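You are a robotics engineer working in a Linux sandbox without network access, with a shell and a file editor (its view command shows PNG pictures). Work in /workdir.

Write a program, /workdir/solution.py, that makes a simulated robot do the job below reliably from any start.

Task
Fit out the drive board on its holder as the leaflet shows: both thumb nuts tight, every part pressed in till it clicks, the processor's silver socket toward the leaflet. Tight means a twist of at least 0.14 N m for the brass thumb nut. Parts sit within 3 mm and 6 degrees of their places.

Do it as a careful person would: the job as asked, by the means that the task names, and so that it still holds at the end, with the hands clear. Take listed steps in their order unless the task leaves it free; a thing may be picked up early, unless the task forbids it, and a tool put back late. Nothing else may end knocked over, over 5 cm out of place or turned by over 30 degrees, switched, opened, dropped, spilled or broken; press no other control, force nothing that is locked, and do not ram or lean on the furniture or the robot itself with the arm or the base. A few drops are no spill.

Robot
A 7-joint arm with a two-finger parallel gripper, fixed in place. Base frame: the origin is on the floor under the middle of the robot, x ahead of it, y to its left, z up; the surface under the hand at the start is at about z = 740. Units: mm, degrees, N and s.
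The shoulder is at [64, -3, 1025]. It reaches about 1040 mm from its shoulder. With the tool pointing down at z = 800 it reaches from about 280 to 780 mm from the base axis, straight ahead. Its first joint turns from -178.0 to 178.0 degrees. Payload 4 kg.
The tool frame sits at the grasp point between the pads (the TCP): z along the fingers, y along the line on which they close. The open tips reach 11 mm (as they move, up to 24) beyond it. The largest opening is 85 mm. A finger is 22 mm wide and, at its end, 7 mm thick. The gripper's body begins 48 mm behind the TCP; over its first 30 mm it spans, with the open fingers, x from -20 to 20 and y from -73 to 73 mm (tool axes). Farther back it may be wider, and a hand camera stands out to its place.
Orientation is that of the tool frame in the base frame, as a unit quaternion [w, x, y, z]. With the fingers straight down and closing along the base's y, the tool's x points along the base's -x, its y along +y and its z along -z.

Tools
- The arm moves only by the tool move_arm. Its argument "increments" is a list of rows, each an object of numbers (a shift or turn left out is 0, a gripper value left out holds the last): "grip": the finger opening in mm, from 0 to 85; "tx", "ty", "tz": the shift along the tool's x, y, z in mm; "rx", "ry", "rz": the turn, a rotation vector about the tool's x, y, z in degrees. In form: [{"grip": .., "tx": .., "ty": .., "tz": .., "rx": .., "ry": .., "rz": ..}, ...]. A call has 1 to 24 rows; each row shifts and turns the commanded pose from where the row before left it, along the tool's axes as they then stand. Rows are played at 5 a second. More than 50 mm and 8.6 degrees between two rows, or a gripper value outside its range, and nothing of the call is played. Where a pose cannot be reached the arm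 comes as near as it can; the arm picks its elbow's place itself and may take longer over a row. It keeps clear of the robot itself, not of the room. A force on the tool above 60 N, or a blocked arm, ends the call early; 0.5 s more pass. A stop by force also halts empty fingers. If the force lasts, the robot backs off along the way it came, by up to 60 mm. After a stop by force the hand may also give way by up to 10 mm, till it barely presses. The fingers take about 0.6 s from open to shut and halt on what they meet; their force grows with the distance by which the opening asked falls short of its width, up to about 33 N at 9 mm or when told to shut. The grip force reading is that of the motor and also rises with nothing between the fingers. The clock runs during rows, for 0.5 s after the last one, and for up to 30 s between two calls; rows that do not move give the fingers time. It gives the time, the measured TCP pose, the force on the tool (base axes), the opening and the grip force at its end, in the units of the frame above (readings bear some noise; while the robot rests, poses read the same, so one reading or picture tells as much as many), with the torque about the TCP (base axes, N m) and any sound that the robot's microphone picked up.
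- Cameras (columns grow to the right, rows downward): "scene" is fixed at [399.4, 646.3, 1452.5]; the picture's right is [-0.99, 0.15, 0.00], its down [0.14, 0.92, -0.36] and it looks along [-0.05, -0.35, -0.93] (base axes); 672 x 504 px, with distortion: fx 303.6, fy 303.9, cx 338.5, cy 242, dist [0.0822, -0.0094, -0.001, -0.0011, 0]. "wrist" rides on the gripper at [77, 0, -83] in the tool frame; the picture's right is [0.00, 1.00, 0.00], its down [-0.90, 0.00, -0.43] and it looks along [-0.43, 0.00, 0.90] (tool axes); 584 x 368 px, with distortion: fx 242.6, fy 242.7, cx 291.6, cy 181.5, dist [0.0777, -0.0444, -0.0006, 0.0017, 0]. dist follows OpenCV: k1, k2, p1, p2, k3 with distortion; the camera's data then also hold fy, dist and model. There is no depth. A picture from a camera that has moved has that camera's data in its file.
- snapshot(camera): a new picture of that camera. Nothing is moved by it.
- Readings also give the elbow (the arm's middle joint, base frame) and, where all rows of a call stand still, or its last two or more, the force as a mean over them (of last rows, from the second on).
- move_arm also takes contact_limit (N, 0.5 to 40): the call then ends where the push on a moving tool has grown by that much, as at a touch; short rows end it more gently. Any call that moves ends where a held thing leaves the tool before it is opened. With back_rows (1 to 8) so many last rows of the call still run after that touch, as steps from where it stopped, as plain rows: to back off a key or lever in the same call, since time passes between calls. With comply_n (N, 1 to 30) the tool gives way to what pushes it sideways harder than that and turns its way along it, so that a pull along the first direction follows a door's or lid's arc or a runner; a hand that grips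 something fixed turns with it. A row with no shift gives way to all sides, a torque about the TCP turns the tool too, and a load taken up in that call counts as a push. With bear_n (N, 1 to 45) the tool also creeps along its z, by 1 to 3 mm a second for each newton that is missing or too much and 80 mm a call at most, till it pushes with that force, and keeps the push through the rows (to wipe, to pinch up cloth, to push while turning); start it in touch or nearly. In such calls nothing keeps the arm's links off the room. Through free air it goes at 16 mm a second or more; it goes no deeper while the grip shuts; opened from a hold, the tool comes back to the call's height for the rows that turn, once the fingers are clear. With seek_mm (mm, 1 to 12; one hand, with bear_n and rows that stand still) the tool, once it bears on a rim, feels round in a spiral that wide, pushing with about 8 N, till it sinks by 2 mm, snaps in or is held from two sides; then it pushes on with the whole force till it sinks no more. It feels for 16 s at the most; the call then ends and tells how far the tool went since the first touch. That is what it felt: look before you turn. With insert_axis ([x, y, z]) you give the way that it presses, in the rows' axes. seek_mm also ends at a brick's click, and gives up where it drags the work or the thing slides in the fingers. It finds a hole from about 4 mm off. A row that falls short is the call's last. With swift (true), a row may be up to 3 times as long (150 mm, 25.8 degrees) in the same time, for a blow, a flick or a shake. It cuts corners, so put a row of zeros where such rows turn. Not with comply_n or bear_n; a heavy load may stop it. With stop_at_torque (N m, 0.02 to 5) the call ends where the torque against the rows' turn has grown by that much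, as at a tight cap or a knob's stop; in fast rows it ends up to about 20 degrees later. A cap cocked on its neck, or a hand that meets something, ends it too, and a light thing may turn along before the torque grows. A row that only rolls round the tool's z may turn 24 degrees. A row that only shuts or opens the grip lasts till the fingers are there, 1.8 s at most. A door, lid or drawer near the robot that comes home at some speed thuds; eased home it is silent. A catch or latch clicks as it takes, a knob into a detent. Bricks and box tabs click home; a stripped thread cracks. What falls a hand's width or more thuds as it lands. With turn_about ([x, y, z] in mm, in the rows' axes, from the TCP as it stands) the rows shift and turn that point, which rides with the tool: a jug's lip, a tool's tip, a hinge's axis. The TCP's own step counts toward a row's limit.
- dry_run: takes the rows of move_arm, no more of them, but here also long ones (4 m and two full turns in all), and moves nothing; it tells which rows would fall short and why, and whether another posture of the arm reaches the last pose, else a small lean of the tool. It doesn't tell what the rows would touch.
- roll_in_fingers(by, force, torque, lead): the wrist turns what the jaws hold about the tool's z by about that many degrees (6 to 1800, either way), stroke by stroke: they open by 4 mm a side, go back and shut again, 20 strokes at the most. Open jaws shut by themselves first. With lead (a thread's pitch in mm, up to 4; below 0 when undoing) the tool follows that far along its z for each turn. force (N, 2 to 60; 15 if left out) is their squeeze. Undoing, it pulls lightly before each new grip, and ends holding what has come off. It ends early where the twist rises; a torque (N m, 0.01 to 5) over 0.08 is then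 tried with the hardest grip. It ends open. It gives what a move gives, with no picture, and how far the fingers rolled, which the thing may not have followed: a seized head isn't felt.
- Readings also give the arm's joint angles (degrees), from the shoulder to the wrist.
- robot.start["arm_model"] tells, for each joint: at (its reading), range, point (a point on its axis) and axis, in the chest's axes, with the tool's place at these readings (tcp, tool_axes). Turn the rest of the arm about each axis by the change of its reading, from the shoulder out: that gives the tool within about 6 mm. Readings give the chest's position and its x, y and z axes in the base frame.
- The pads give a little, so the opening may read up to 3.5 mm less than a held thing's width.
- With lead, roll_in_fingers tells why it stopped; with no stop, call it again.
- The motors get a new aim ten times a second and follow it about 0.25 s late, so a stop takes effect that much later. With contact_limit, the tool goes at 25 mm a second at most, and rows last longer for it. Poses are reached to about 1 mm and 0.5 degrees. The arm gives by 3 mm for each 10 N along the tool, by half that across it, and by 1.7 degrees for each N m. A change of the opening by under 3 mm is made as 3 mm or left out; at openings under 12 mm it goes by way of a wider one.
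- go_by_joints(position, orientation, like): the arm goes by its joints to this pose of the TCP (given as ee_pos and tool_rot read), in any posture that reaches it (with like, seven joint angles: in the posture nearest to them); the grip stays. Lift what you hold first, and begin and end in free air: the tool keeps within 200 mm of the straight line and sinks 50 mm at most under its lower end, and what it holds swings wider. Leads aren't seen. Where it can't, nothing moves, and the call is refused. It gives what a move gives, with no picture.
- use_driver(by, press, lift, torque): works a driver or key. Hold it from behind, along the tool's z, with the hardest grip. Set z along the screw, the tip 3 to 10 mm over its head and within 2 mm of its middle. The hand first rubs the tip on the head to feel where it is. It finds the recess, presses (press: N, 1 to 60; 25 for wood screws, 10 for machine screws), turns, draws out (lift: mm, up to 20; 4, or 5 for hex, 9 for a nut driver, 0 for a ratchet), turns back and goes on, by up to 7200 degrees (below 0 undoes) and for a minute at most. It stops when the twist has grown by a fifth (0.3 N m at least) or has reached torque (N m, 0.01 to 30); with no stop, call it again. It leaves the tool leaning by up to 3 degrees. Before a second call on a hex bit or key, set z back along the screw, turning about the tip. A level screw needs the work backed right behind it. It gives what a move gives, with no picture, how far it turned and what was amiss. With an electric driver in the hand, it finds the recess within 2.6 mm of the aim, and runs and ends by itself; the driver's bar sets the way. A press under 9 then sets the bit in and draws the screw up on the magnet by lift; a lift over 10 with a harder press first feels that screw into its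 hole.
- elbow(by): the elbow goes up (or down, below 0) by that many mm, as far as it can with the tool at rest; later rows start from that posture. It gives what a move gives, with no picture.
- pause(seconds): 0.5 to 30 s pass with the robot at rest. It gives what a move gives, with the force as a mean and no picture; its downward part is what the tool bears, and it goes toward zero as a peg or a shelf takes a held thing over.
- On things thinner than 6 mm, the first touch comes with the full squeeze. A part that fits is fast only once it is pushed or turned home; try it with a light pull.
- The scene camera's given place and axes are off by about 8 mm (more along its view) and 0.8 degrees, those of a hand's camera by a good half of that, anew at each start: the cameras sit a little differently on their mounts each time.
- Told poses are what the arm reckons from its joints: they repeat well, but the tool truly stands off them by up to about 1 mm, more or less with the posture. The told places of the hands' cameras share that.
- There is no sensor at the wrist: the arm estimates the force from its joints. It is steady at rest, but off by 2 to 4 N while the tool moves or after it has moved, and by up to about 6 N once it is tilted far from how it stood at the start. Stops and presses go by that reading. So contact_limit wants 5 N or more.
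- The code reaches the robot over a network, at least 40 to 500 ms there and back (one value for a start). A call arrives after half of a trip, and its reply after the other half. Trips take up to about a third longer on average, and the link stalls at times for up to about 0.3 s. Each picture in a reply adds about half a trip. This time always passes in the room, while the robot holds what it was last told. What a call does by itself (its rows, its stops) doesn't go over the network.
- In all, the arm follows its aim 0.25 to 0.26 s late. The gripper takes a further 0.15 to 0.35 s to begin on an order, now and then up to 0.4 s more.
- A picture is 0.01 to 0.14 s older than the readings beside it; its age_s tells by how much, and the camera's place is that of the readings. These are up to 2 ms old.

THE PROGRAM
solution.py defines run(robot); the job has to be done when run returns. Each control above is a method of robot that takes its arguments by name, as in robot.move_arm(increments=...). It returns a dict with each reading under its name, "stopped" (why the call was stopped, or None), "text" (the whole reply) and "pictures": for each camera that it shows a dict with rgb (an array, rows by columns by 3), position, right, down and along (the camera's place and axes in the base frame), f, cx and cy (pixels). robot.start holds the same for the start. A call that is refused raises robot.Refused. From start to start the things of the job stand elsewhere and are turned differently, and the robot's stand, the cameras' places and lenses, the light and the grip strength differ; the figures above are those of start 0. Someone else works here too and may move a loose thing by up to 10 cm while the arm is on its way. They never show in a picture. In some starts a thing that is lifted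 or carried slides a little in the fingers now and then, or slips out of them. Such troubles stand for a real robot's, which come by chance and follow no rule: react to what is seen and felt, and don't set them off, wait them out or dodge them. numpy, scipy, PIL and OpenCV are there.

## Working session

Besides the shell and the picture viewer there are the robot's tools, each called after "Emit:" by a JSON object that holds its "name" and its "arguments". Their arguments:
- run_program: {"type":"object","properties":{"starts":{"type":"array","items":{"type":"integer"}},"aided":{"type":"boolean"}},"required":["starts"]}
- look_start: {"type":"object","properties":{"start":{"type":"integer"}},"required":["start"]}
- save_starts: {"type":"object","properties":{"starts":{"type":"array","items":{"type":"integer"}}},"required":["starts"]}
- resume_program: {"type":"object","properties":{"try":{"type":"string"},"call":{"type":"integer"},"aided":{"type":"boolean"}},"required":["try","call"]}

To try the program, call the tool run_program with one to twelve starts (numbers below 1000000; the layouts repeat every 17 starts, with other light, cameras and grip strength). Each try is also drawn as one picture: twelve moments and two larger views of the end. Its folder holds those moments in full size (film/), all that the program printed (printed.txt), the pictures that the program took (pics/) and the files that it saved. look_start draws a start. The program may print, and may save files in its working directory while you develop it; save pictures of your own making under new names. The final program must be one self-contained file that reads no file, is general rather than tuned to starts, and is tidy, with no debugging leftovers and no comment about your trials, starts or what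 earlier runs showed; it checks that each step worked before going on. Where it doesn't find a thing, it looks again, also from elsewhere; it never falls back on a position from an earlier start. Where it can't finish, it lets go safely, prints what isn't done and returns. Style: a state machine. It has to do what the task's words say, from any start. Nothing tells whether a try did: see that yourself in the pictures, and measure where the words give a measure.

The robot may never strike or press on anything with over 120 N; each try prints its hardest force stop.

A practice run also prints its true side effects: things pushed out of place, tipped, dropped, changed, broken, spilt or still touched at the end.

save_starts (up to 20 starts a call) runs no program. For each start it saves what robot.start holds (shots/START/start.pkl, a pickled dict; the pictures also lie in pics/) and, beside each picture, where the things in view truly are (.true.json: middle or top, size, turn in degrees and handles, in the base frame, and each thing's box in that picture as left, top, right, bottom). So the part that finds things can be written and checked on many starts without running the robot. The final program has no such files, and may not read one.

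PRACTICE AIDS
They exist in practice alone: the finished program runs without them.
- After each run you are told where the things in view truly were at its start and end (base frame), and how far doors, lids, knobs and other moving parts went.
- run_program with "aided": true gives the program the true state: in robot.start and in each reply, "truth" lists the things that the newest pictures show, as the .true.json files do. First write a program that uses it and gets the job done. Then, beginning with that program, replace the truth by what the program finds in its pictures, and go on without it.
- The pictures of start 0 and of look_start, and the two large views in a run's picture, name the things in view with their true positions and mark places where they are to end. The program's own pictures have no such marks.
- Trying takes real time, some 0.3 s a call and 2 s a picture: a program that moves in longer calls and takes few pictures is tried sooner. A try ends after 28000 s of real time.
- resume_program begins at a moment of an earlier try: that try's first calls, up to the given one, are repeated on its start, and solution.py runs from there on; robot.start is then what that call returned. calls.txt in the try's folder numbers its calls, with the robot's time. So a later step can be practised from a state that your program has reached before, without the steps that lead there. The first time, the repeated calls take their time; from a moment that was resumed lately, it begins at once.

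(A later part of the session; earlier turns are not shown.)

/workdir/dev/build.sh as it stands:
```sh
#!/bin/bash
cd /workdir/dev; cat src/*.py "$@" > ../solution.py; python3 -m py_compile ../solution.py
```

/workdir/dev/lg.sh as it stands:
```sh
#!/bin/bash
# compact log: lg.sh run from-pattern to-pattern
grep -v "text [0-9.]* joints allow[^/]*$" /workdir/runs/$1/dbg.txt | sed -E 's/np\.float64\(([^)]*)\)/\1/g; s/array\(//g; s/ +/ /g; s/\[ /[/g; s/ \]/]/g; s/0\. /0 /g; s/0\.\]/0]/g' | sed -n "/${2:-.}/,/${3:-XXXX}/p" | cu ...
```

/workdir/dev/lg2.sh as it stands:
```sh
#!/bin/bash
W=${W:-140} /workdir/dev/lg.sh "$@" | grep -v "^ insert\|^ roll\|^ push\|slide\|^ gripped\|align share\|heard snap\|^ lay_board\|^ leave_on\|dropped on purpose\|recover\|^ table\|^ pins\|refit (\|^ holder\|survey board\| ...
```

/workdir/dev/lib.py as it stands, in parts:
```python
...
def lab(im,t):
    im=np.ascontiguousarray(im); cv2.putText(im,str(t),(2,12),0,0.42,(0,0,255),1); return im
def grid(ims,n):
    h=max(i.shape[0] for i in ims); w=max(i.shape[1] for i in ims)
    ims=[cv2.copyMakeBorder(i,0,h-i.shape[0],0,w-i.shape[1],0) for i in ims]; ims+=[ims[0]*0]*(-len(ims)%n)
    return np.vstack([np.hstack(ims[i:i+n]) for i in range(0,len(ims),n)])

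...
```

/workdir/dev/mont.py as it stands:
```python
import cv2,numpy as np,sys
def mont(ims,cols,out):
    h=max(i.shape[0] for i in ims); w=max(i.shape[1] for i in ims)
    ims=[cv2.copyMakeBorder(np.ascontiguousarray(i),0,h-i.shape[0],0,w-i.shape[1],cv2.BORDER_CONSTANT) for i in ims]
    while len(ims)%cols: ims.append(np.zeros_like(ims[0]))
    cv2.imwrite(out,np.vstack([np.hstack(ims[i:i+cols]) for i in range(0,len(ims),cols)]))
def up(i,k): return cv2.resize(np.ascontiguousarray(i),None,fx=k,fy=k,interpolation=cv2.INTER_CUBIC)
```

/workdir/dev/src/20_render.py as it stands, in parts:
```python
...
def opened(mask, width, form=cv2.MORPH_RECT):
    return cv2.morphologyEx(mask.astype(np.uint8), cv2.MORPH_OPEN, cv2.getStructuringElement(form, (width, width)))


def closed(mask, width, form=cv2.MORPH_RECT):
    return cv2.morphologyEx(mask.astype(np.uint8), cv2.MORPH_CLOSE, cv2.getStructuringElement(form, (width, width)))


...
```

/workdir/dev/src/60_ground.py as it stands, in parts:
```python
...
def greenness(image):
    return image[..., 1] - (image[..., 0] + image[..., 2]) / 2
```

Emit:
{"name": "resume_program", "arguments": {"try": "062_start212", "call": 298, "aided": true}}

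```text
start 212: the program ran to its end; ended at 1186 s after 140 calls; force stops 0; side effects: none; picture: runs/064_start212/film.png
truly, at the start (base frame, mm): green drive board middle [595.0, 413.0, 754.0], turned -22.0 degrees; brass thumb nut middle [731.0, -147.0, 747.0], turned 143.0 degrees; brass thumb nut middle [733.0, 76.0, 747.0], turned -118.0 degrees; blue processor module middle [471.0, -87.0, 747.0], turned 168.0 degrees; red motor driver middle [537.0, -191.0, 747.0], turned 22.0 degrees; purple motor driver middle [459.0, 78.0, 747.0], turned -109.0 degrees; white motor driver middle [720.0, 277.0, 747.0], turned 164.0 degrees; orange relay middle [573.0, 262.0, 748.0], turned 24.0 degrees; round buzzer middle [396.0, -146.0, 749.0], turned 132.0 degrees; yellow fuse middle [574.0, -77.0, 742.0], turned -172.0 degrees; green terminal block middle [530.0, -119.0, 746.0], turned -137.0 degrees; green terminal block middle [627.0, 226.0, 746.0], turned 33.0 degrees; grey speed knob middle [685.0, 207.0, 748.0], turned -126.0 degrees
truly, at the end (base frame, mm): green drive board middle [569.0, 94.0, 772.0], turned -90.0 degrees; brass thumb nut middle [621.0, 19.0, 767.0], turned -129.0 degrees; brass thumb nut middle [519.0, 171.0, 767.0], turned -86.0 degrees; blue processor module middle [572.0, 160.0, 769.0], turned -90.0 degrees; red motor driver middle [607.0, 138.0, 773.0], turned -90.0 degrees; purple motor driver middle [459.0, 78.0, 747.0], turned -109.0 degrees; white motor driver middle [720.0, 277.0, 747.0], turned 164.0 degrees; orange relay middle [573.0, 262.0, 748.0], turned 24.0 degrees; round buzzer middle [396.0, -146.0, 749.0], turned 132.0 degrees; yellow fuse middle [574.0, -77.0, 742.0], turned -172.0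 degrees; green terminal block middle [530.0, -119.0, 746.0], turned -137.0 degrees; green terminal block middle [627.0, 226.0, 746.0], turned 33.0 degrees; grey speed knob middle [685.0, 207.0, 748.0], turned -126.0 degrees
truly, parts that move: flat brown box lid flap turns from 90 (shut) to 0 (open) degrees: 0 at the start, 0 to 0 on the way, 0 at the end; flat brown box right lid wing turns from 90 (shut) to 0 (open) degrees: 0 at the start, 0 to 0 on the way, 0 at the end; flat brown box lid turns from 90 (shut) to 0 (open) degrees: 0 at the start, 0 to 0 on the way, 0 at the end
All steps are done.
```

```bash
cd /workdir/dev; W=170 ./lg2.sh 064_start212 | tail -40
```

```text
 POSTURE 886.5 [574.5 -151.7 955.3] [-23. 31.3 -17. 83.8 18.7 60.5 123.2] [-12. 30 0 84. 8. 59. 131.]
 POSTURE 948.1 [416.53 90.09 968.58] [85.8 -7.2 55.3 139.1 61.1 25.6 -81.2] [27. -3. 0 138. 51. 20 -71.]
 v15 want red driver at [529.08 -118.81]: ('terminal block', 0.11, 'up', [0., -1., 0]))
 v16 want red driver at [574.3 -76.37]: ('fuse', 0.26, 'up', [-1., 0., 0]))
 v17 want red driver at [771.98 -71.32]: ('red driver', 0.38, 'up', [-0., 0., -1.]))
 second [0.31, 0.56] [-0 0 -1.] err [-0.43 0.46 0.15] yaw -12.0 tilt 180
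[1009] plan red driver: put c31 w20.3 lean -10>-10 from [772.57 -70.54] to [720 -60]
 v21 want red driver at [720.72 -60.3]: ('red driver', 0.15, 'up', [-0., 0., -1.]))
[1033] plan red driver: put c32 w15.2 lean 37>-38 from [720.66 -60.09] to [699.05 104.49]
 text 1049.0 stopped in row 4: the held thing left the tool; the commanded pose is now the measured one
Interrupted: stopped in row 4: the held thing left the tool; the commanded pose is now the measured one
 opening 0.0 [707.94 -55.94 817.08]
 v24 stray (1.81, [43.43, -46.31, 3.78]), 'tilt', 92, 'err [-197.43 134.59 12.99] yaw -3.0 tilt 105') 6s
 v27 want red driver at [720.04 -81.]: ('red driver', 0.19, 'up', [0 , 0.97, -0.26]))
 second [0.24, 0.51] [0 0.97 -0.26] err [-0.84 0.27 -0.35] yaw -3.0 tilt 105
[1090] plan red driver: put c12 w15.2 lean 44>-61 from [718.96 -87.32] to [720 -80]
 v31 want red driver at [720.61 -80.43]: ('red driver', 0.31, 'up', [0., 0., 1.]))
[1130] plan red driver: FIT c1 w10 lean -0>-0 from [720.46 -80.15] to [606.95 138.95]
Fitted: red driver
elbows 10 [27.15 18.25 0.25] [55.6 55.3 1.07]
[1179 v35] finish 
All steps are done.
end t 1185.7 cpu 29
```

```bash
cd /workdir/dev; ./build.sh; awk 'length>120' ../solution.py | wc -l; grep -n -i "truth\|debug\|pickle\|open(\|trial\|start [0-9]\|layout" ../solution.py | head; python3 -m pyflakes ../solution.py 2>&1 | head; wc ../solution.py; cp ../solution.py final_v1.py; sed -n 1,30p ../solution.py
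```

```text
0
1363:        trials = []
1367:            trials.append((patch.compare(pose), pose))
1369:        for _, pose in sorted(trials, key=lambda trial: trial[0]):
python3.13: No module named pyflakes
  2440  14449 121826 ../solution.py
"""Fits out the drive board on its holder as the leaflet shows.

The wrist camera surveys the table and is calibrated on the holder. Then each of the leaflet's steps goes through the
states of Job: find the part, plan, pick it up (setting it down again till it lies right for fitting), align, insert,
and lay, tighten or press it. A step counts once the board is seen on its posts, the nut takes its torque, or the part
has clicked. A mishap leads to the state recover, and from there to a new search for the part.
"""
import contextlib
import functools
import itertools
from collections import namedtuple

import cv2
import numpy as np
from scipy.spatial.transform import Rotation

# ---------------------------------------------------------------------------
# Geometry. Poses are 4 x 4 matrices; lengths are in mm and angles in degrees.
# ---------------------------------------------------------------------------

X, Y, Z = np.eye(3)


def shift(*xyz):
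    pose = np.eye(4)
    pose[:3, 3] = np.hstack(xyz)
    return pose


def turn(axis, degrees=1.0):
```

Emit:
{"name": "run_program", "arguments": {"starts": [2001,2002,2003,2004,2005,2006,2007,2008,2009,2010,2011,2012], "aided": false}}

```text
start 2001: the program ran to its end; ended at 2335 s after 955 calls; force stops 0; side effects: none; picture: runs/065_start2001/film.png
truly, at the start (base frame, mm): green drive board middle [535.0, 454.0, 754.0], turned -149.0 degrees; brass thumb nut middle [728.0, 368.0, 747.0], turned -94.0 degrees; brass thumb nut middle [494.0, 270.0, 747.0], turned -54.0 degrees; blue processor module middle [443.0, 186.0, 747.0], turned 54.0 degrees; red motor driver middle [661.0, 7.0, 747.0], turned 168.0 degrees; purple motor driver middle [510.0, 146.0, 747.0], turned 139.0 degrees; white motor driver middle [719.0, 274.0, 747.0], turned 155.0 degrees; orange relay middle [543.0, 10.0, 748.0], turned 15.0 degrees; round buzzer middle [724.0, 225.0, 749.0], turned 37.0 degrees; yellow fuse middle [784.0, 302.0, 742.0], turned 147.0 degrees; green terminal block middle [632.0, 68.0, 746.0], turned -98.0 degrees; green terminal block middle [705.0, 70.0, 746.0], turned 176.0 degrees; grey speed knob middle [460.0, -29.0, 748.0], turned -110.0 degrees; small gripper middle [565.0, -155.0, 801.0], turned -90.0 degrees; wooden gripper stand middle [565.0, -155.0, 786.0], turned -90.0 degrees; servo controller middle [655.0, -155.0, 751.0], turned -90.0 degrees
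truly, at the end (base frame, mm): green drive board middle [619.0, 195.0, 772.0], turned -90.0 degrees; brass thumb nut middle [569.0, 271.0, 767.0], turned 26.0 degrees; brass thumb nut middle [671.0, 119.0, 767.0], turned 41.0 degrees; blue processor module middle [622.0, 261.0, 769.0], turned -90.0 degrees; red motor driver middle [657.0, 239.0, 773.0], turned 90.0 degrees; purple motor driver middle [657.0, 199.0, 773.0], turned 91.0 degrees; white motor driver middle [657.0, 159.0, 773.0], turned -89.0 degrees; orange relay middle [618.0, 153.0, 773.0], turned 90.0 degrees; round buzzer middle [619.0, 225.0, 771.0], turned -90.0 degrees; yellow fuse middle [618.0, 123.0, 771.0], turned -90.0 degrees; green terminal block middle [575.0, 191.0, 773.0], turned 91.0 degrees; green terminal block middle [575.0, 227.0, 773.0], turned -90.0 degrees; grey speed knob middle [577.0, 153.0, 775.0], turned -73.0 degrees
truly, parts that move: flat brown box lid flap turns from 90 (shut) to 0 (open) degrees: 0 at the start, 0 to 0 on the way, 0 at the end
Fitted: board
Fitted: first thumb nut
Fitted: second thumb nut
Fitted: processor
Fitted: red driver
Fitted: purple driver
Fitted: white driver
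Fitted: buzzer
Interrupted: the relay has slid in the fingers
Fitted: relay
Fitted: fuse
Fitted: first terminal block
Fitted: second terminal block
Interrupted: the knob has slid in the fingers
Interrupted: stopped in row 1: the held thing left the tool; the commanded pose is now the measured one
Fitted: knob
All steps are done.

start 2002: the program ran to its end; ended at 1973 s after 804 calls; force stops 0; side effects: none; picture: runs/065_start2002/film.png
truly, at the start (base frame, mm): green drive board middle [455.0, 271.0, 754.0], turned 16.0 degrees; brass thumb nut middle [524.0, 150.0, 747.0], turned 100.0 degrees; brass thumb nut middle [690.0, -74.0, 747.0], turned 33.0 degrees; blue processor module middle [634.0, -61.0, 747.0], turned -10.0 degrees; red motor driver middle [772.0, 121.0, 747.0], turned -71.0 degrees; purple motor driver middle [396.0, -44.0, 747.0], turned -154.0 degrees; white motor driver middle [455.0, 35.0, 747.0], turned -163.0 degrees; orange relay middle [534.0, -60.0, 748.0], turned -154.0 degrees; round buzzer middle [471.0, 121.0, 749.0], turned -140.0 degrees; yellow fuse middle [473.0, -113.0, 742.0], turned -175.0 degrees; green terminal block middle [729.0, 104.0, 746.0], turned 16.0 degrees; green terminal block middle [602.0, -189.0, 746.0], turned -117.0 degrees; grey speed knob middle [564.0, -113.0, 748.0], turned -113.0 degrees; small gripper middle [565.0, -255.0, 801.0], turned -90.0 degrees; wooden gripper stand middle [565.0, -255.0, 786.0], turned -90.0 degrees; grey fuse stand middle [740.0, 20.0, 744.0], turned -90.0 degrees
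truly, at the end (base frame, mm): green drive board middle [619.0, 95.0, 772.0], turned -90.0 degrees; brass thumb nut middle [671.0, 19.0, 767.0], turned -151.0 degrees; brass thumb nut middle [569.0, 171.0, 767.0], turned -56.0 degrees; blue processor module middle [622.0, 161.0, 769.0], turned -90.0 degrees; red motor driver middle [657.0, 139.0, 773.0], turned 90.0 degrees; purple motor driver middle [657.0, 99.0, 773.0], turned 90.0 degrees; white motor driver middle [657.0, 59.0, 773.0], turned 90.0 degrees; orange relay middle [618.0, 53.0, 773.0], turned -90.0 degrees; round buzzer middle [619.0, 125.0, 771.0], turned 91.0 degrees; yellow fuse middle [618.0, 23.0, 772.0], turned -90.0 degrees; green terminal block middle [575.0, 128.0, 773.0], turned -90.0 degrees; green terminal block middle [575.0, 92.0, 773.0], turned 90.0 degrees; grey speed knob middle [577.0, 54.0, 775.0], turned -69.0 degrees
truly, parts that move: flat brown box lid flap turns from 90 (shut) to 0 (open) degrees: 0 at the start, 0 to 0 on the way, 0 at the end; flat brown box right lid wing turns from 90 (shut) to 0 (open) degrees: 0 at the start, 0 to 0 on the way, 0 at the end; flat brown box lid turns from 90 (shut) to 0 (open) degrees: 0 at the start, 0 to 0 on the way, 0 at the end
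Interrupted: the fingers did not close on the board
Fitted: board
Fitted: first thumb nut
Fitted: second thumb nut
Fitted: processor
Fitted: red driver
Fitted: purple driver
Fitted: white driver
Fitted: buzzer
Fitted: relay
Fitted: fuse
Fitted: first terminal block
Fitted: second terminal block
Fitted: knob
All steps are done.

start 2003: the program ran to its end; ended at 2363 s after 922 calls; force stops 0; side effects: none; picture: runs/065_start2003/film.png
truly, at the start (base frame, mm): green drive board middle [570.0, 390.0, 754.0], turned 0.0 degrees; brass thumb nut middle [735.0, 327.0, 747.0], turned 7.0 degrees; brass thumb nut middle [649.0, 483.0, 747.0], turned 101.0 degrees; blue processor module middle [510.0, -84.0, 747.0], turned -26.0 degrees; red motor driver middle [673.0, 178.0, 747.0], turned 107.0 degrees; purple motor driver middle [400.0, 112.0, 747.0], turned 152.0 degrees; white motor driver middle [361.0, 161.0, 747.0], turned -164.0 degrees; orange relay middle [716.0, -48.0, 748.0], turned 175.0 degrees; round buzzer middle [556.0, 305.0, 749.0], turned 24.0 degrees; yellow fuse middle [442.0, 241.0, 742.0], turned -61.0 degrees; green terminal block middle [732.0, 239.0, 746.0], turned 71.0 degrees; green terminal block middle [522.0, 35.0, 746.0], turned -43.0 degrees; grey speed knob middle [636.0, 40.0, 748.0], turned -98.0 degrees; grey fuse stand middle [690.0, 120.0, 744.0], turned -90.0 degrees
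truly, at the end (base frame, mm): green drive board middle [570.0, 195.0, 772.0], turned -90.0 degrees; brass thumb nut middle [519.0, 271.0, 767.0], turned -84.0 degrees; brass thumb nut middle [621.0, 119.0, 767.0], turned -140.0 degrees; blue processor module middle [573.0, 261.0, 769.0], turned -90.0 degrees; red motor driver middle [608.0, 239.0, 773.0], turned -90.0 degrees; purple motor driver middle [608.0, 199.0, 773.0], turned 91.0 degrees; white motor driver middle [608.0, 159.0, 773.0], turned 90.0 degrees; orange relay middle [569.0, 153.0, 773.0], turned 90.0 degrees; round buzzer middle [570.0, 225.0, 771.0], turned 90.0 degrees; yellow fuse middle [569.0, 123.0, 772.0], turned -90.0 degrees; green terminal block middle [526.0, 191.0, 773.0], turned 90.0 degrees; green terminal block middle [526.0, 227.0, 773.0], turned -90.0 degrees; grey speed knob middle [528.0, 153.0, 775.0], turned -82.0 degrees; grey fuse stand middle [690.0, 120.0, 744.0], turned -90.0 degrees
truly, parts that move: flat brown box lid flap turns from 90 (shut) to 0 (open) degrees: 0 at the start, 0 to 0 on the way, 0 at the end
Fitted: board
Fitted: first thumb nut
Fitted: second thumb nut
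Fitted: processor
Fitted: red driver
Fitted: purple driver
Interrupted: stopped in row 7: the held thing left the tool; the commanded pose is now the measured one
Fitted: white driver
Interrupted: stopped in row 23: the held thing left the tool; the commanded pose is now the measured one
Fitted: buzzer
Fitted: relay
Fitted: fuse
Fitted: first terminal block
Fitted: second terminal block
Fitted: knob
All steps are done.

start 2004: the program ran to its end; ended at 2191 s after 919 calls; force stops 0; side effects: none; picture: runs/065_start2004/film.png
truly, at the start (base frame, mm): green drive board middle [467.0, 613.0, 754.0], turned -109.0 degrees; brass thumb nut middle [684.0, 214.0, 747.0], turned -158.0 degrees; brass thumb nut middle [639.0, 564.0, 747.0], turned 31.0 degrees; blue processor module middle [517.0, 166.0, 747.0], turned -165.0 degrees; red motor driver middle [410.0, 266.0, 747.0], turned -126.0 degrees; purple motor driver middle [394.0, 180.0, 747.0], turned 164.0 degrees; white motor driver middle [666.0, 268.0, 747.0], turned -86.0 degrees; orange relay middle [413.0, 439.0, 748.0], turned -79.0 degrees; round buzzer middle [488.0, 234.0, 749.0], turned -58.0 degrees; yellow fuse middle [425.0, 328.0, 742.0], turned -179.0 degrees; green terminal block middle [417.0, 382.0, 746.0], turned -162.0 degrees; green terminal block middle [711.0, 150.0, 746.0], turned 94.0 degrees; grey speed knob middle [635.0, 190.0, 748.0], turned -160.0 degrees; small gripper middle [515.0, 45.0, 801.0], turned -90.0 degrees; wooden gripper stand middle [515.0, 45.0, 786.0], turned -90.0 degrees; wrist servo middle [504.0, -45.0, 772.0], turned -90.0 degrees
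truly, at the end (base frame, mm): green drive board middle [569.0, 394.0, 772.0], turned -90.0 degrees; brass thumb nut middle [519.0, 471.0, 767.0], turned 115.0 degrees; brass thumb nut middle [621.0, 319.0, 767.0], turned -93.0 degrees; blue processor module middle [572.0, 460.0, 769.0], turned -90.0 degrees; red motor driver middle [607.0, 439.0, 773.0], turned 91.0 degrees; purple motor driver middle [607.0, 399.0, 773.0], turned -90.0 degrees; white motor driver middle [607.0, 359.0, 773.0], turned -89.0 degrees; orange relay middle [568.0, 352.0, 773.0], turned -90.0 degrees; round buzzer middle [569.0, 424.0, 771.0], turned -90.0 degrees; yellow fuse middle [568.0, 322.0, 772.0], turned -90.0 degrees; green terminal block middle [525.0, 426.0, 773.0], turned 90.0 degrees; green terminal block middle [525.0, 390.0, 773.0], turned -90.0 degrees; grey speed knob middle [527.0, 352.0, 775.0], turned -175.0 degrees; small gripper middle [515.0, 45.0, 801.0], turned -90.0 degrees; wooden gripper stand middle [515.0, 45.0, 786.0], turned -90.0 degrees; grey fuse stand middle [690.0, 320.0, 744.0], turned -90.0 degrees
Fitted: board
Fitted: first thumb nut
Fitted: second thumb nut
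Fitted: processor
Fitted: red driver
Fitted: purple driver
Fitted: white driver
Fitted: buzzer
Interrupted: stopped in row 13: the held thing left the tool; the commanded pose is now the measured one
Fitted: relay
Fitted: fuse
Fitted: first terminal block
Fitted: second terminal block
Fitted: knob
All steps are done.

start 2005: the program ran to its end; ended at 2175 s after 1018 calls; force stops 0; side effects: none; picture: runs/065_start2005/film.png
truly, at the start (base frame, mm): green drive board middle [490.0, 375.0, 754.0], turned 55.0 degrees; brass thumb nut middle [498.0, -90.0, 747.0], turned -107.0 degrees; brass thumb nut middle [468.0, 193.0, 747.0], turned -84.0 degrees; blue processor module middle [772.0, 5.0, 747.0], turned -102.0 degrees; red motor driver middle [546.0, 20.0, 747.0], turned -133.0 degrees; purple motor driver middle [667.0, -1.0, 747.0], turned 131.0 degrees; white motor driver middle [685.0, 369.0, 747.0], turned -55.0 degrees; orange relay middle [667.0, -89.0, 748.0], turned 149.0 degrees; round buzzer middle [742.0, -125.0, 749.0], turned 13.0 degrees; yellow fuse middle [755.0, 218.0, 742.0], turned -70.0 degrees; green terminal block middle [747.0, 146.0, 746.0], turned 83.0 degrees; green terminal block middle [580.0, -99.0, 746.0], turned -126.0 degrees; grey speed knob middle [594.0, -24.0, 748.0], turned -143.0 degrees
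truly, at the end (base frame, mm): green drive board middle [620.0, 145.0, 772.0], turned -90.0 degrees; brass thumb nut middle [569.0, 221.0, 767.0], turned -179.0 degrees; brass thumb nut middle [671.0, 69.0, 767.0], turned 75.0 degrees; blue processor module middle [622.0, 211.0, 769.0], turned -90.0 degrees; red motor driver middle [658.0, 189.0, 773.0], turned 90.0 degrees; purple motor driver middle [658.0, 149.0, 773.0], turned 90.0 degrees; white motor driver middle [657.0, 109.0, 773.0], turned 90.0 degrees; orange relay middle [618.0, 103.0, 773.0], turned 90.0 degrees; round buzzer middle [620.0, 175.0, 771.0], turned -89.0 degrees; yellow fuse middle [618.0, 73.0, 771.0], turned -91.0 degrees; green terminal block middle [576.0, 177.0, 773.0], turned -90.0 degrees; green terminal block middle [576.0, 141.0, 773.0], turned 90.0 degrees; grey speed knob middle [577.0, 103.0, 775.0], turned -98.0 degrees
truly, parts that move: flat brown box lid flap turns from 90 (shut) to 0 (open) degrees: 0 at the start, 0 to 0 on the way, 0 at the end; flat brown box right lid wing turns from 90 (shut) to 0 (open) degrees: 0 at the start, 0 to 0 on the way, 0 at the end
Fitted: board
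Interrupted: the first thumb nut has slid in the fingers
Interrupted: the first thumb nut has slid in the fingers
Fitted: first thumb nut
Fitted: second thumb nut
Fitted: processor
Interrupted: stopped in row 8: the held thing left the tool; the commanded pose is now the measured one
Interrupted: the fingers did not close on the red driver
Fitted: red driver
Interrupted: stopped in row 10: the held thing left the tool; the commanded pose is now the measured one
Fitted: purple driver
Fitted: white driver
Fitted: buzzer
Fitted: relay
Fitted: fuse
Fitted: first terminal block
Fitted: second terminal block
Fitted: knob
All steps are done.

start 2006: the program ran to its end; ended at 2163 s after 806 calls; force stops 0; side effects: none; picture: runs/065_start2006/film.png
truly, at the start (base frame, mm): green drive board middle [566.0, 505.0, 754.0], turned -119.0 degrees; brass thumb nut middle [700.0, 376.0, 747.0], turned 135.0 degrees; brass thumb nut middle [422.0, 102.0, 747.0], turned -146.0 degrees; blue processor module middle [446.0, 322.0, 747.0], turned -7.0 degrees; red motor driver middle [600.0, -82.0, 747.0], turned 89.0 degrees; purple motor driver middle [343.0, 4.0, 747.0], turned 10.0 degrees; white motor driver middle [767.0, -50.0, 747.0], turned 148.0 degrees; orange relay middle [435.0, 178.0, 748.0], turned 92.0 degrees; round buzzer middle [645.0, 256.0, 749.0], turned 141.0 degrees; yellow fuse middle [604.0, 44.0, 742.0], turned 67.0 degrees; green terminal block middle [579.0, 333.0, 746.0], turned -114.0 degrees; green terminal block middle [521.0, 21.0, 746.0], turned 51.0 degrees; grey speed knob middle [639.0, -82.0, 748.0], turned 28.0 degrees; small gripper middle [515.0, -155.0, 801.0], turned -90.0 degrees; wooden gripper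 stand middle [515.0, -155.0, 786.0], turned -90.0 degrees; wrist servo middle [504.0, -245.0, 772.0], turned -90.0 degrees
truly, at the end (base frame, mm): green drive board middle [569.0, 195.0, 772.0], turned -90.0 degrees; brass thumb nut middle [621.0, 119.0, 767.0], turned -48.0 degrees; brass thumb nut middle [519.0, 271.0, 767.0], turned -119.0 degrees; blue processor module middle [572.0, 261.0, 769.0], turned -90.0 degrees; red motor driver middle [607.0, 239.0, 773.0], turned 90.0 degrees; purple motor driver middle [607.0, 199.0, 773.0], turned 90.0 degrees; white motor driver middle [607.0, 159.0, 773.0], turned 90.0 degrees; orange relay middle [568.0, 153.0, 773.0], turned 90.0 degrees; round buzzer middle [569.0, 225.0, 771.0], turned 90.0 degrees; yellow fuse middle [568.0, 123.0, 772.0], turned -90.0 degrees; green terminal block middle [525.0, 227.0, 773.0], turned 90.0 degrees; green terminal block middle [525.0, 191.0, 773.0], turned 90.0 degrees; grey speed knob middle [527.0, 153.0, 775.0], turned -78.0 degrees; grey fuse stand middle [690.0, 120.0, 744.0], turned -90.0 degrees
truly, parts that move: flat brown box lid flap turns from 90 (shut) to 0 (open) degrees: 0 at the start, 0 to 0 on the way, 0 at the end
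Fitted: board
Fitted: first thumb nut
Fitted: second thumb nut
Fitted: processor
Fitted: red driver
Fitted: purple driver
Fitted: white driver
Fitted: buzzer
Fitted: relay
Fitted: fuse
Fitted: first terminal block
Fitted: second terminal block
Fitted: knob
All steps are done.

start 2007: the program ran to its end; ended at 1942 s after 842 calls; force stops 0; side effects: none; picture: runs/065_start2007/film.png
truly, at the start (base frame, mm): green drive board middle [473.0, 274.0, 754.0], turned -99.0 degrees; brass thumb nut middle [841.0, 382.0, 747.0], turned -128.0 degrees; brass thumb nut middle [658.0, 385.0, 747.0], turned -125.0 degrees; blue processor module middle [470.0, 136.0, 747.0], turned 13.0 degrees; red motor driver middle [750.0, 195.0, 747.0], turned -116.0 degrees; purple motor driver middle [842.0, 111.0, 747.0], turned 4.0 degrees; white motor driver middle [707.0, -83.0, 747.0], turned -45.0 degrees; orange relay middle [465.0, 67.0, 748.0], turned 35.0 degrees; round buzzer middle [500.0, 17.0, 749.0], turned 98.0 degrees; yellow fuse middle [815.0, 193.0, 742.0], turned -98.0 degrees; green terminal block middle [675.0, 35.0, 746.0], turned -142.0 degrees; green terminal block middle [634.0, -95.0, 746.0], turned -120.0 degrees; grey speed knob middle [554.0, 151.0, 748.0], turned 62.0 degrees; small gripper middle [615.0, -155.0, 801.0], turned -90.0 degrees; wrist servo middle [604.0, -245.0, 772.0], turned -90.0 degrees; wooden gripper stand middle [615.0, -155.0, 786.0], turned -90.0 degrees
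truly, at the end (base frame, mm): green drive board middle [669.0, 196.0, 772.0], turned -90.0 degrees; brass thumb nut middle [721.0, 119.0, 767.0], turned -139.0 degrees; brass thumb nut middle [619.0, 271.0, 767.0], turned 144.0 degrees; blue processor module middle [672.0, 262.0, 769.0], turned -90.0 degrees; red motor driver middle [707.0, 240.0, 773.0], turned 90.0 degrees; purple motor driver middle [707.0, 200.0, 773.0], turned 91.0 degrees; white motor driver middle [707.0, 160.0, 773.0], turned 90.0 degrees; orange relay middle [668.0, 154.0, 773.0], turned 89.0 degrees; round buzzer middle [669.0, 226.0, 771.0], turned 91.0 degrees; yellow fuse middle [668.0, 124.0, 771.0], turned -90.0 degrees; green terminal block middle [625.0, 228.0, 773.0], turned 90.0 degrees; green terminal block middle [625.0, 192.0, 773.0], turned 90.0 degrees; grey speed knob middle [627.0, 154.0, 775.0], turned 106.0 degrees
truly, parts that move: flat brown box lid flap turns from 90 (shut) to 0 (open) degrees: 0 at the start, 0 to 0 on the way, 0 at the end
Fitted: board
Fitted: first thumb nut
Fitted: second thumb nut
Fitted: processor
Fitted: red driver
Fitted: purple driver
Fitted: white driver
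Fitted: buzzer
Interrupted: stopped in row 24: the held thing left the tool; the commanded pose is now the measured one
Fitted: relay
Fitted: fuse
Fitted: first terminal block
Interrupted: the second terminal block has slid in the fingers
Fitted: second terminal block
Fitted: knob
All steps are done.

start 2008: the program ran to its end; ended at 2048 s after 876 calls; force stops 0; side effects: none; picture: runs/065_start2008/film.png
truly, at the start (base frame, mm): green drive board middle [533.0, 477.0, 754.0], turned 106.0 degrees; brass thumb nut middle [504.0, 206.0, 747.0], turned -150.0 degrees; brass thumb nut middle [647.0, 382.0, 747.0], turned -108.0 degrees; blue processor module middle [542.0, 44.0, 747.0], turned 89.0 degrees; red motor driver middle [715.0, 171.0, 747.0], turned 86.0 degrees; purple motor driver middle [749.0, 12.0, 747.0], turned -121.0 degrees; white motor driver middle [506.0, 282.0, 747.0], turned -129.0 degrees; orange relay middle [418.0, 16.0, 748.0], turned -49.0 degrees; round buzzer middle [390.0, 207.0, 749.0], turned -133.0 degrees; yellow fuse middle [607.0, -90.0, 742.0], turned 59.0 degrees; green terminal block middle [589.0, -35.0, 746.0], turned 101.0 degrees; green terminal block middle [762.0, 206.0, 746.0], turned 147.0 degrees; grey speed knob middle [796.0, 354.0, 748.0], turned -119.0 degrees
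truly, at the end (base frame, mm): green drive board middle [619.0, 195.0, 772.0], turned -90.0 degrees; brass thumb nut middle [671.0, 119.0, 767.0], turned -52.0 degrees; brass thumb nut middle [569.0, 271.0, 767.0], turned 158.0 degrees; blue processor module middle [622.0, 261.0, 769.0], turned -90.0 degrees; red motor driver middle [657.0, 239.0, 773.0], turned 91.0 degrees; purple motor driver middle [657.0, 199.0, 773.0], turned 90.0 degrees; white motor driver middle [657.0, 159.0, 773.0], turned 91.0 degrees; orange relay middle [618.0, 153.0, 773.0], turned 90.0 degrees; round buzzer middle [619.0, 225.0, 771.0], turned 91.0 degrees; yellow fuse middle [618.0, 123.0, 772.0], turned -89.0 degrees; green terminal block middle [575.0, 191.0, 773.0], turned 91.0 degrees; green terminal block middle [575.0, 227.0, 773.0], turned 91.0 degrees; grey speed knob middle [577.0, 153.0, 775.0], turned 1.0 degrees
truly, parts that move: flat brown box lid flap turns from 90 (shut) to 0 (open) degrees: 0 at the start, 0 to 0 on the way, 0 at the end
Fitted: board
Fitted: first thumb nut
Fitted: second thumb nut
Fitted: processor
Fitted: red driver
Fitted: purple driver
Fitted: white driver
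Fitted: buzzer
Fitted: relay
Fitted: fuse
Fitted: first terminal block
Fitted: second terminal block
Fitted: knob
All steps are done.

start 2009: the program ran to its end; ended at 1785 s after 827 calls; force stops 0; side effects: none; picture: runs/065_start2009/film.png
truly, at the start (base frame, mm): green drive board middle [738.0, 369.0, 754.0], turned 51.0 degrees; brass thumb nut middle [829.0, -62.0, 747.0], turned 134.0 degrees; brass thumb nut middle [510.0, 157.0, 747.0], turned -115.0 degrees; blue processor module middle [505.0, 22.0, 747.0], turned -99.0 degrees; red motor driver middle [760.0, -39.0, 747.0], turned 106.0 degrees; purple motor driver middle [755.0, 228.0, 747.0], turned 111.0 degrees; white motor driver middle [577.0, -73.0, 747.0], turned 154.0 degrees; orange relay middle [651.0, -112.0, 748.0], turned -95.0 degrees; round buzzer middle [540.0, 108.0, 749.0], turned 31.0 degrees; yellow fuse middle [771.0, 133.0, 742.0], turned 108.0 degrees; green terminal block middle [604.0, -159.0, 746.0], turned 103.0 degrees; green terminal block middle [519.0, -124.0, 746.0], turned 54.0 degrees; grey speed knob middle [465.0, -54.0, 748.0], turned 88.0 degrees; small gripper middle [615.0, -255.0, 801.0], turned -90.0 degrees; wooden gripper stand middle [615.0, -255.0, 786.0], turned -90.0 degrees; wrist servo middle [604.0, -345.0, 772.0], turned -90.0 degrees
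truly, at the end (base frame, mm): green drive board middle [669.0, 95.0, 772.0], turned -90.0 degrees; brass thumb nut middle [721.0, 19.0, 767.0], turned -155.0 degrees; brass thumb nut middle [619.0, 171.0, 767.0], turned -90.0 degrees; blue processor module middle [672.0, 161.0, 769.0], turned -90.0 degrees; red motor driver middle [707.0, 139.0, 773.0], turned 90.0 degrees; purple motor driver middle [707.0, 99.0, 773.0], turned 90.0 degrees; white motor driver middle [707.0, 59.0, 773.0], turned 90.0 degrees; orange relay middle [668.0, 53.0, 773.0], turned -90.0 degrees; round buzzer middle [669.0, 125.0, 771.0], turned -89.0 degrees; yellow fuse middle [668.0, 23.0, 772.0], turned -90.0 degrees; green terminal block middle [625.0, 92.0, 773.0], turned 90.0 degrees; green terminal block middle [625.0, 128.0, 773.0], turned -90.0 degrees; grey speed knob middle [627.0, 54.0, 775.0], turned 178.0 degrees
truly, parts that move: flat brown box lid flap turns from 90 (shut) to 0 (open) degrees: 0 at the start, 0 to 0 on the way, 0 at the end; flat brown box right lid wing turns from 90 (shut) to 0 (open) degrees: 0 at the start, 0 to 0 on the way, 0 at the end; flat brown box lid turns from 90 (shut) to 0 (open) degrees: 0 at the start, 0 to 0 on the way, 0 at the end
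Fitted: board
Fitted: first thumb nut
Fitted: second thumb nut
Fitted: processor
Fitted: red driver
Fitted: purple driver
Interrupted: the white driver has slid in the fingers
Fitted: white driver
Fitted: buzzer
Fitted: relay
Fitted: fuse
Fitted: first terminal block
Fitted: second terminal block
Fitted: knob
All steps are done.

start 2010: the program ran to its end; ended at 1657 s after 747 calls; force stops 0; side effects: none; picture: runs/065_start2010/film.png
truly, at the start (base frame, mm): green drive board middle [702.0, 347.0, 754.0], turned 19.0 degrees; brass thumb nut middle [598.0, 137.0, 747.0], turned 127.0 degrees; brass thumb nut middle [836.0, 317.0, 747.0], turned 91.0 degrees; blue processor module middle [754.0, -35.0, 747.0], turned 161.0 degrees; red motor driver middle [550.0, 15.0, 747.0], turned 73.0 degrees; purple motor driver middle [573.0, 73.0, 747.0], turned -79.0 degrees; white motor driver middle [632.0, -25.0, 747.0], turned 137.0 degrees; orange relay middle [625.0, -110.0, 748.0], turned 4.0 degrees; round buzzer middle [659.0, 36.0, 749.0], turned -56.0 degrees; yellow fuse middle [707.0, -122.0, 742.0], turned 21.0 degrees; green terminal block middle [837.0, -25.0, 746.0], turned 45.0 degrees; green terminal block middle [868.0, 125.0, 746.0], turned -149.0 degrees; grey speed knob middle [686.0, -45.0, 748.0], turned -124.0 degrees; small gripper middle [665.0, -205.0, 801.0], turned -90.0 degrees; wrist servo middle [654.0, -295.0, 772.0], turned -90.0 degrees; wooden gripper stand middle [665.0, -205.0, 786.0], turned -90.0 degrees
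truly, at the end (base frame, mm): green drive board middle [720.0, 146.0, 772.0], turned -90.0 degrees; brass thumb nut middle [669.0, 221.0, 767.0], turned 74.0 degrees; blue processor module middle [723.0, 212.0, 770.0], turned -90.0 degrees; orange relay middle [719.0, 104.0, 773.0], turned -90.0 degrees; round buzzer middle [720.0, 176.0, 771.0], turned 90.0 degrees; yellow fuse middle [719.0, 74.0, 771.0], turned -90.0 degrees; green terminal block middle [676.0, 142.0, 773.0], turned 90.0 degrees; green terminal block middle [676.0, 178.0, 773.0], turned 90.0 degrees; grey speed knob middle [678.0, 104.0, 775.0], turned -80.0 degrees
truly, parts that move: flat brown box lid flap turns from 90 (shut) to 0 (open) degrees: 0 at the start, 0 to 0 on the way, 0 at the end
Fitted: board
Fitted: first thumb nut
Fitted: second thumb nut
Fitted: processor
Fitted: red driver
Fitted: purple driver
Fitted: white driver
Fitted: buzzer
Fitted: relay
Fitted: fuse
Fitted: first terminal block
Fitted: second terminal block
Fitted: knob
All steps are done.

start 2011: the program ran to its end; ended at 2201 s after 945 calls; force stops 0; side effects: none; picture: runs/065_start2011/film.png
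truly, at the start (base frame, mm): green drive board middle [752.0, 486.0, 754.0], turned 30.0 degrees; brass thumb nut middle [462.0, 184.0, 747.0], turned 46.0 degrees; brass thumb nut middle [550.0, 116.0, 747.0], turned -68.0 degrees; blue processor module middle [475.0, 128.0, 747.0], turned -20.0 degrees; red motor driver middle [720.0, 248.0, 747.0], turned 178.0 degrees; purple motor driver middle [646.0, 11.0, 747.0], turned 152.0 degrees; white motor driver middle [514.0, 379.0, 747.0], turned 166.0 degrees; orange relay middle [519.0, 243.0, 748.0], turned 46.0 degrees; round buzzer middle [524.0, 66.0, 749.0], turned 73.0 degrees; yellow fuse middle [744.0, -34.0, 742.0], turned -166.0 degrees; green terminal block middle [745.0, 111.0, 746.0], turned 100.0 degrees; green terminal block middle [595.0, 66.0, 746.0], turned 34.0 degrees; grey speed knob middle [684.0, 74.0, 748.0], turned -32.0 degrees; small gripper middle [565.0, -105.0, 801.0], turned -90.0 degrees; grey fuse stand middle [740.0, 170.0, 744.0], turned -90.0 degrees; wooden gripper stand middle [565.0, -105.0, 786.0], turned -90.0 degrees
truly, at the end (base frame, mm): green drive board middle [621.0, 246.0, 772.0], turned -90.0 degrees; brass thumb nut middle [569.0, 321.0, 767.0], turned 11.0 degrees; brass thumb nut middle [671.0, 169.0, 767.0], turned 2.0 degrees; blue processor module middle [623.0, 312.0, 769.0], turned -90.0 degrees; red motor driver middle [659.0, 290.0, 773.0], turned -89.0 degrees; purple motor driver middle [659.0, 250.0, 773.0], turned 90.0 degrees; white motor driver middle [659.0, 210.0, 773.0], turned 90.0 degrees; orange relay middle [619.0, 204.0, 773.0], turned -90.0 degrees; round buzzer middle [621.0, 276.0, 771.0], turned 89.0 degrees; yellow fuse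 middle [619.0, 174.0, 771.0], turned -89.0 degrees; green terminal block middle [577.0, 278.0, 773.0], turned 91.0 degrees; green terminal block middle [577.0, 242.0, 773.0], turned 90.0 degrees; grey speed knob middle [579.0, 204.0, 775.0], turned -77.0 degrees
Fitted: board
Interrupted: the first thumb nut has slid in the fingers
Fitted: first thumb nut
Interrupted: stopped in row 14: the held thing left the tool; the commanded pose is now the measured one
Fitted: second thumb nut
Fitted: processor
Fitted: red driver
Fitted: purple driver
Fitted: white driver
Fitted: buzzer
Fitted: relay
Fitted: fuse
Interrupted: stopped in row 22: the held thing left the tool; the commanded pose is now the measured one
Fitted: first terminal block
Fitted: second terminal block
Fitted: knob
All steps are done.

start 2012: the program ran to its end; ended at 2057 s after 882 calls; force stops 0; side effects: none; picture: runs/065_start2012/film.png
truly, at the start (base frame, mm): green drive board middle [497.0, 309.0, 754.0], turned 153.0 degrees; brass thumb nut middle [485.0, 130.0, 747.0], turned -67.0 degrees; brass thumb nut middle [749.0, 29.0, 747.0], turned 113.0 degrees; blue processor module middle [537.0, -126.0, 747.0], turned 20.0 degrees; red motor driver middle [617.0, -78.0, 747.0], turned -171.0 degrees; purple motor driver middle [744.0, -48.0, 747.0], turned 145.0 degrees; white motor driver middle [594.0, -173.0, 747.0], turned 171.0 degrees; orange relay middle [373.0, -124.0, 748.0], turned 101.0 degrees; round buzzer middle [637.0, 222.0, 749.0], turned 173.0 degrees; yellow fuse middle [725.0, 209.0, 742.0], turned 58.0 degrees; green terminal block middle [681.0, 236.0, 746.0], turned 107.0 degrees; green terminal block middle [468.0, 9.0, 746.0],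 turned -92.0 degrees; grey speed knob middle [608.0, -123.0, 748.0], turned -150.0 degrees; small gripper middle [515.0, -255.0, 801.0], turned -90.0 degrees; wooden gripper stand middle [515.0, -255.0, 786.0], turned -90.0 degrees; wrist servo middle [504.0, -345.0, 772.0], turned -90.0 degrees
truly, at the end (base frame, mm): green drive board middle [570.0, 95.0, 772.0], turned -90.0 degrees; brass thumb nut middle [621.0, 19.0, 767.0], turned 27.0 degrees; brass thumb nut middle [519.0, 171.0, 767.0], turned 24.0 degrees; blue processor module middle [572.0, 160.0, 769.0], turned -90.0 degrees; red motor driver middle [608.0, 139.0, 773.0], turned 90.0 degrees; purple motor driver middle [608.0, 99.0, 773.0], turned 90.0 degrees; white motor driver middle [608.0, 59.0, 773.0], turned 91.0 degrees; orange relay middle [568.0, 52.0, 773.0], turned -90.0 degrees; round buzzer middle [570.0, 125.0, 771.0], turned 92.0 degrees; yellow fuse middle [568.0, 23.0, 772.0], turned -90.0 degrees; green terminal block middle [526.0, 127.0, 773.0], turned -90.0 degrees; green terminal block middle [526.0, 91.0, 773.0], turned 90.0 degrees; grey speed knob middle [528.0, 53.0, 775.0], turned -104.0 degrees
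truly, parts that move: flat brown box lid flap turns from 90 (shut) to 0 (open) degrees: 0 at the start, 0 to 0 on the way, 0 at the end; flat brown box right lid wing turns from 90 (shut) to 0 (open) degrees: 0 at the start, 0 to 0 on the way, 0 at the end; flat brown box lid turns from 90 (shut) to 0 (open) degrees: 0 at the start, 0 to 0 on the way, 0 at the end
Fitted: board
Fitted: first thumb nut
Fitted: second thumb nut
Fitted: processor
Fitted: red driver
Fitted: purple driver
Fitted: white driver
Fitted: buzzer
Fitted: relay
Fitted: fuse
Fitted: first terminal block
Fitted: second terminal block
Fitted: knob
All steps are done.
```

View /workdir/runs/065_start2010/film.png

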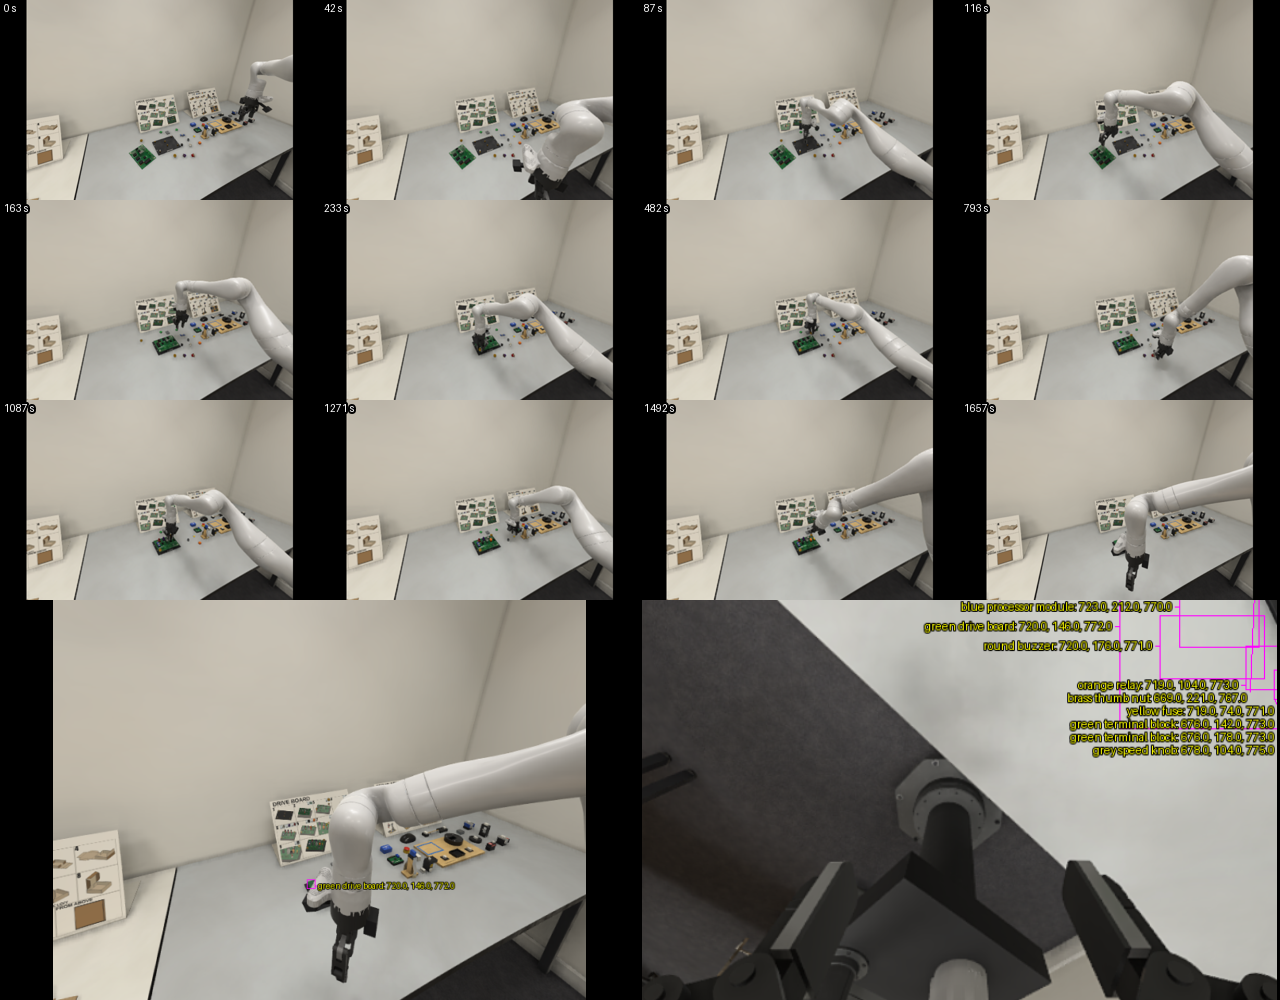

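```bash
cd /workdir/runs; ls 065_start2010 065_start2010/film; ls 065_start2010/pics | tail -8
```

```text
065_start2010:
calls.txt
film
film.png
pics
printed.txt
solution.py

065_start2010/film:
00_0s.png
01_42s.png
02_87s.png
03_116s.png
04_163s.png
05_233s.png
06_482s.png
07_793s.png
08_1087s.png
09_1271s.png
10_1492s.png
11_1657s.png
775_wrist.json
775_wrist.png
777_wrist.json
777_wrist.png
786_wrist.json
786_wrist.png
788_wrist.json
788_wrist.png
```

```bash
cd /workdir/dev; cat > t56.py <<'E'
from lib import *
ims=[]
for d in sorted(glob.glob(f'/workdir/runs/{sys.argv[1]}_start*')):
    F=sorted(glob.glob(d+'/pics/*_wrist.png'),key=lambda f:int(os.path.basename(f).split('_')[0]))[-14:]
    best=None
    for f in F:
        im=cv2.imread(f); g=greenness(im[:200,:,::-1]/im[:200].mean())>0.08
        m=opened(closed(g,9),15)>0
        if m.any():
            r,c=np.where(m); s=m.sum()*(1 if r.min()>2 and r.max()<196 and c.min()>2 and c.max()<580 else 0.2)
            if best is None or s>best[0]*0.8: best=(s,im,int(r.mean()),int(c.mean()),f)
    _,im,r,c,f=best; c=np.clip(c,130,454)
    ims.append(lab(up(im[10:210,c-130:c+130],1.5) if 0 else cv2.resize(im[10:210,c-130:c+130],None,fx=1.5,fy=1.5,interpolation=cv2.INTER_CUBIC),d[-4:]+' '+os.path.basename(f)))
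cv2.imwrite('/tmp/a.png',grid(ims,4))
E
OMP_NUM_THREADS=1 python3 t56.py 065
```

```text
(no output)
```

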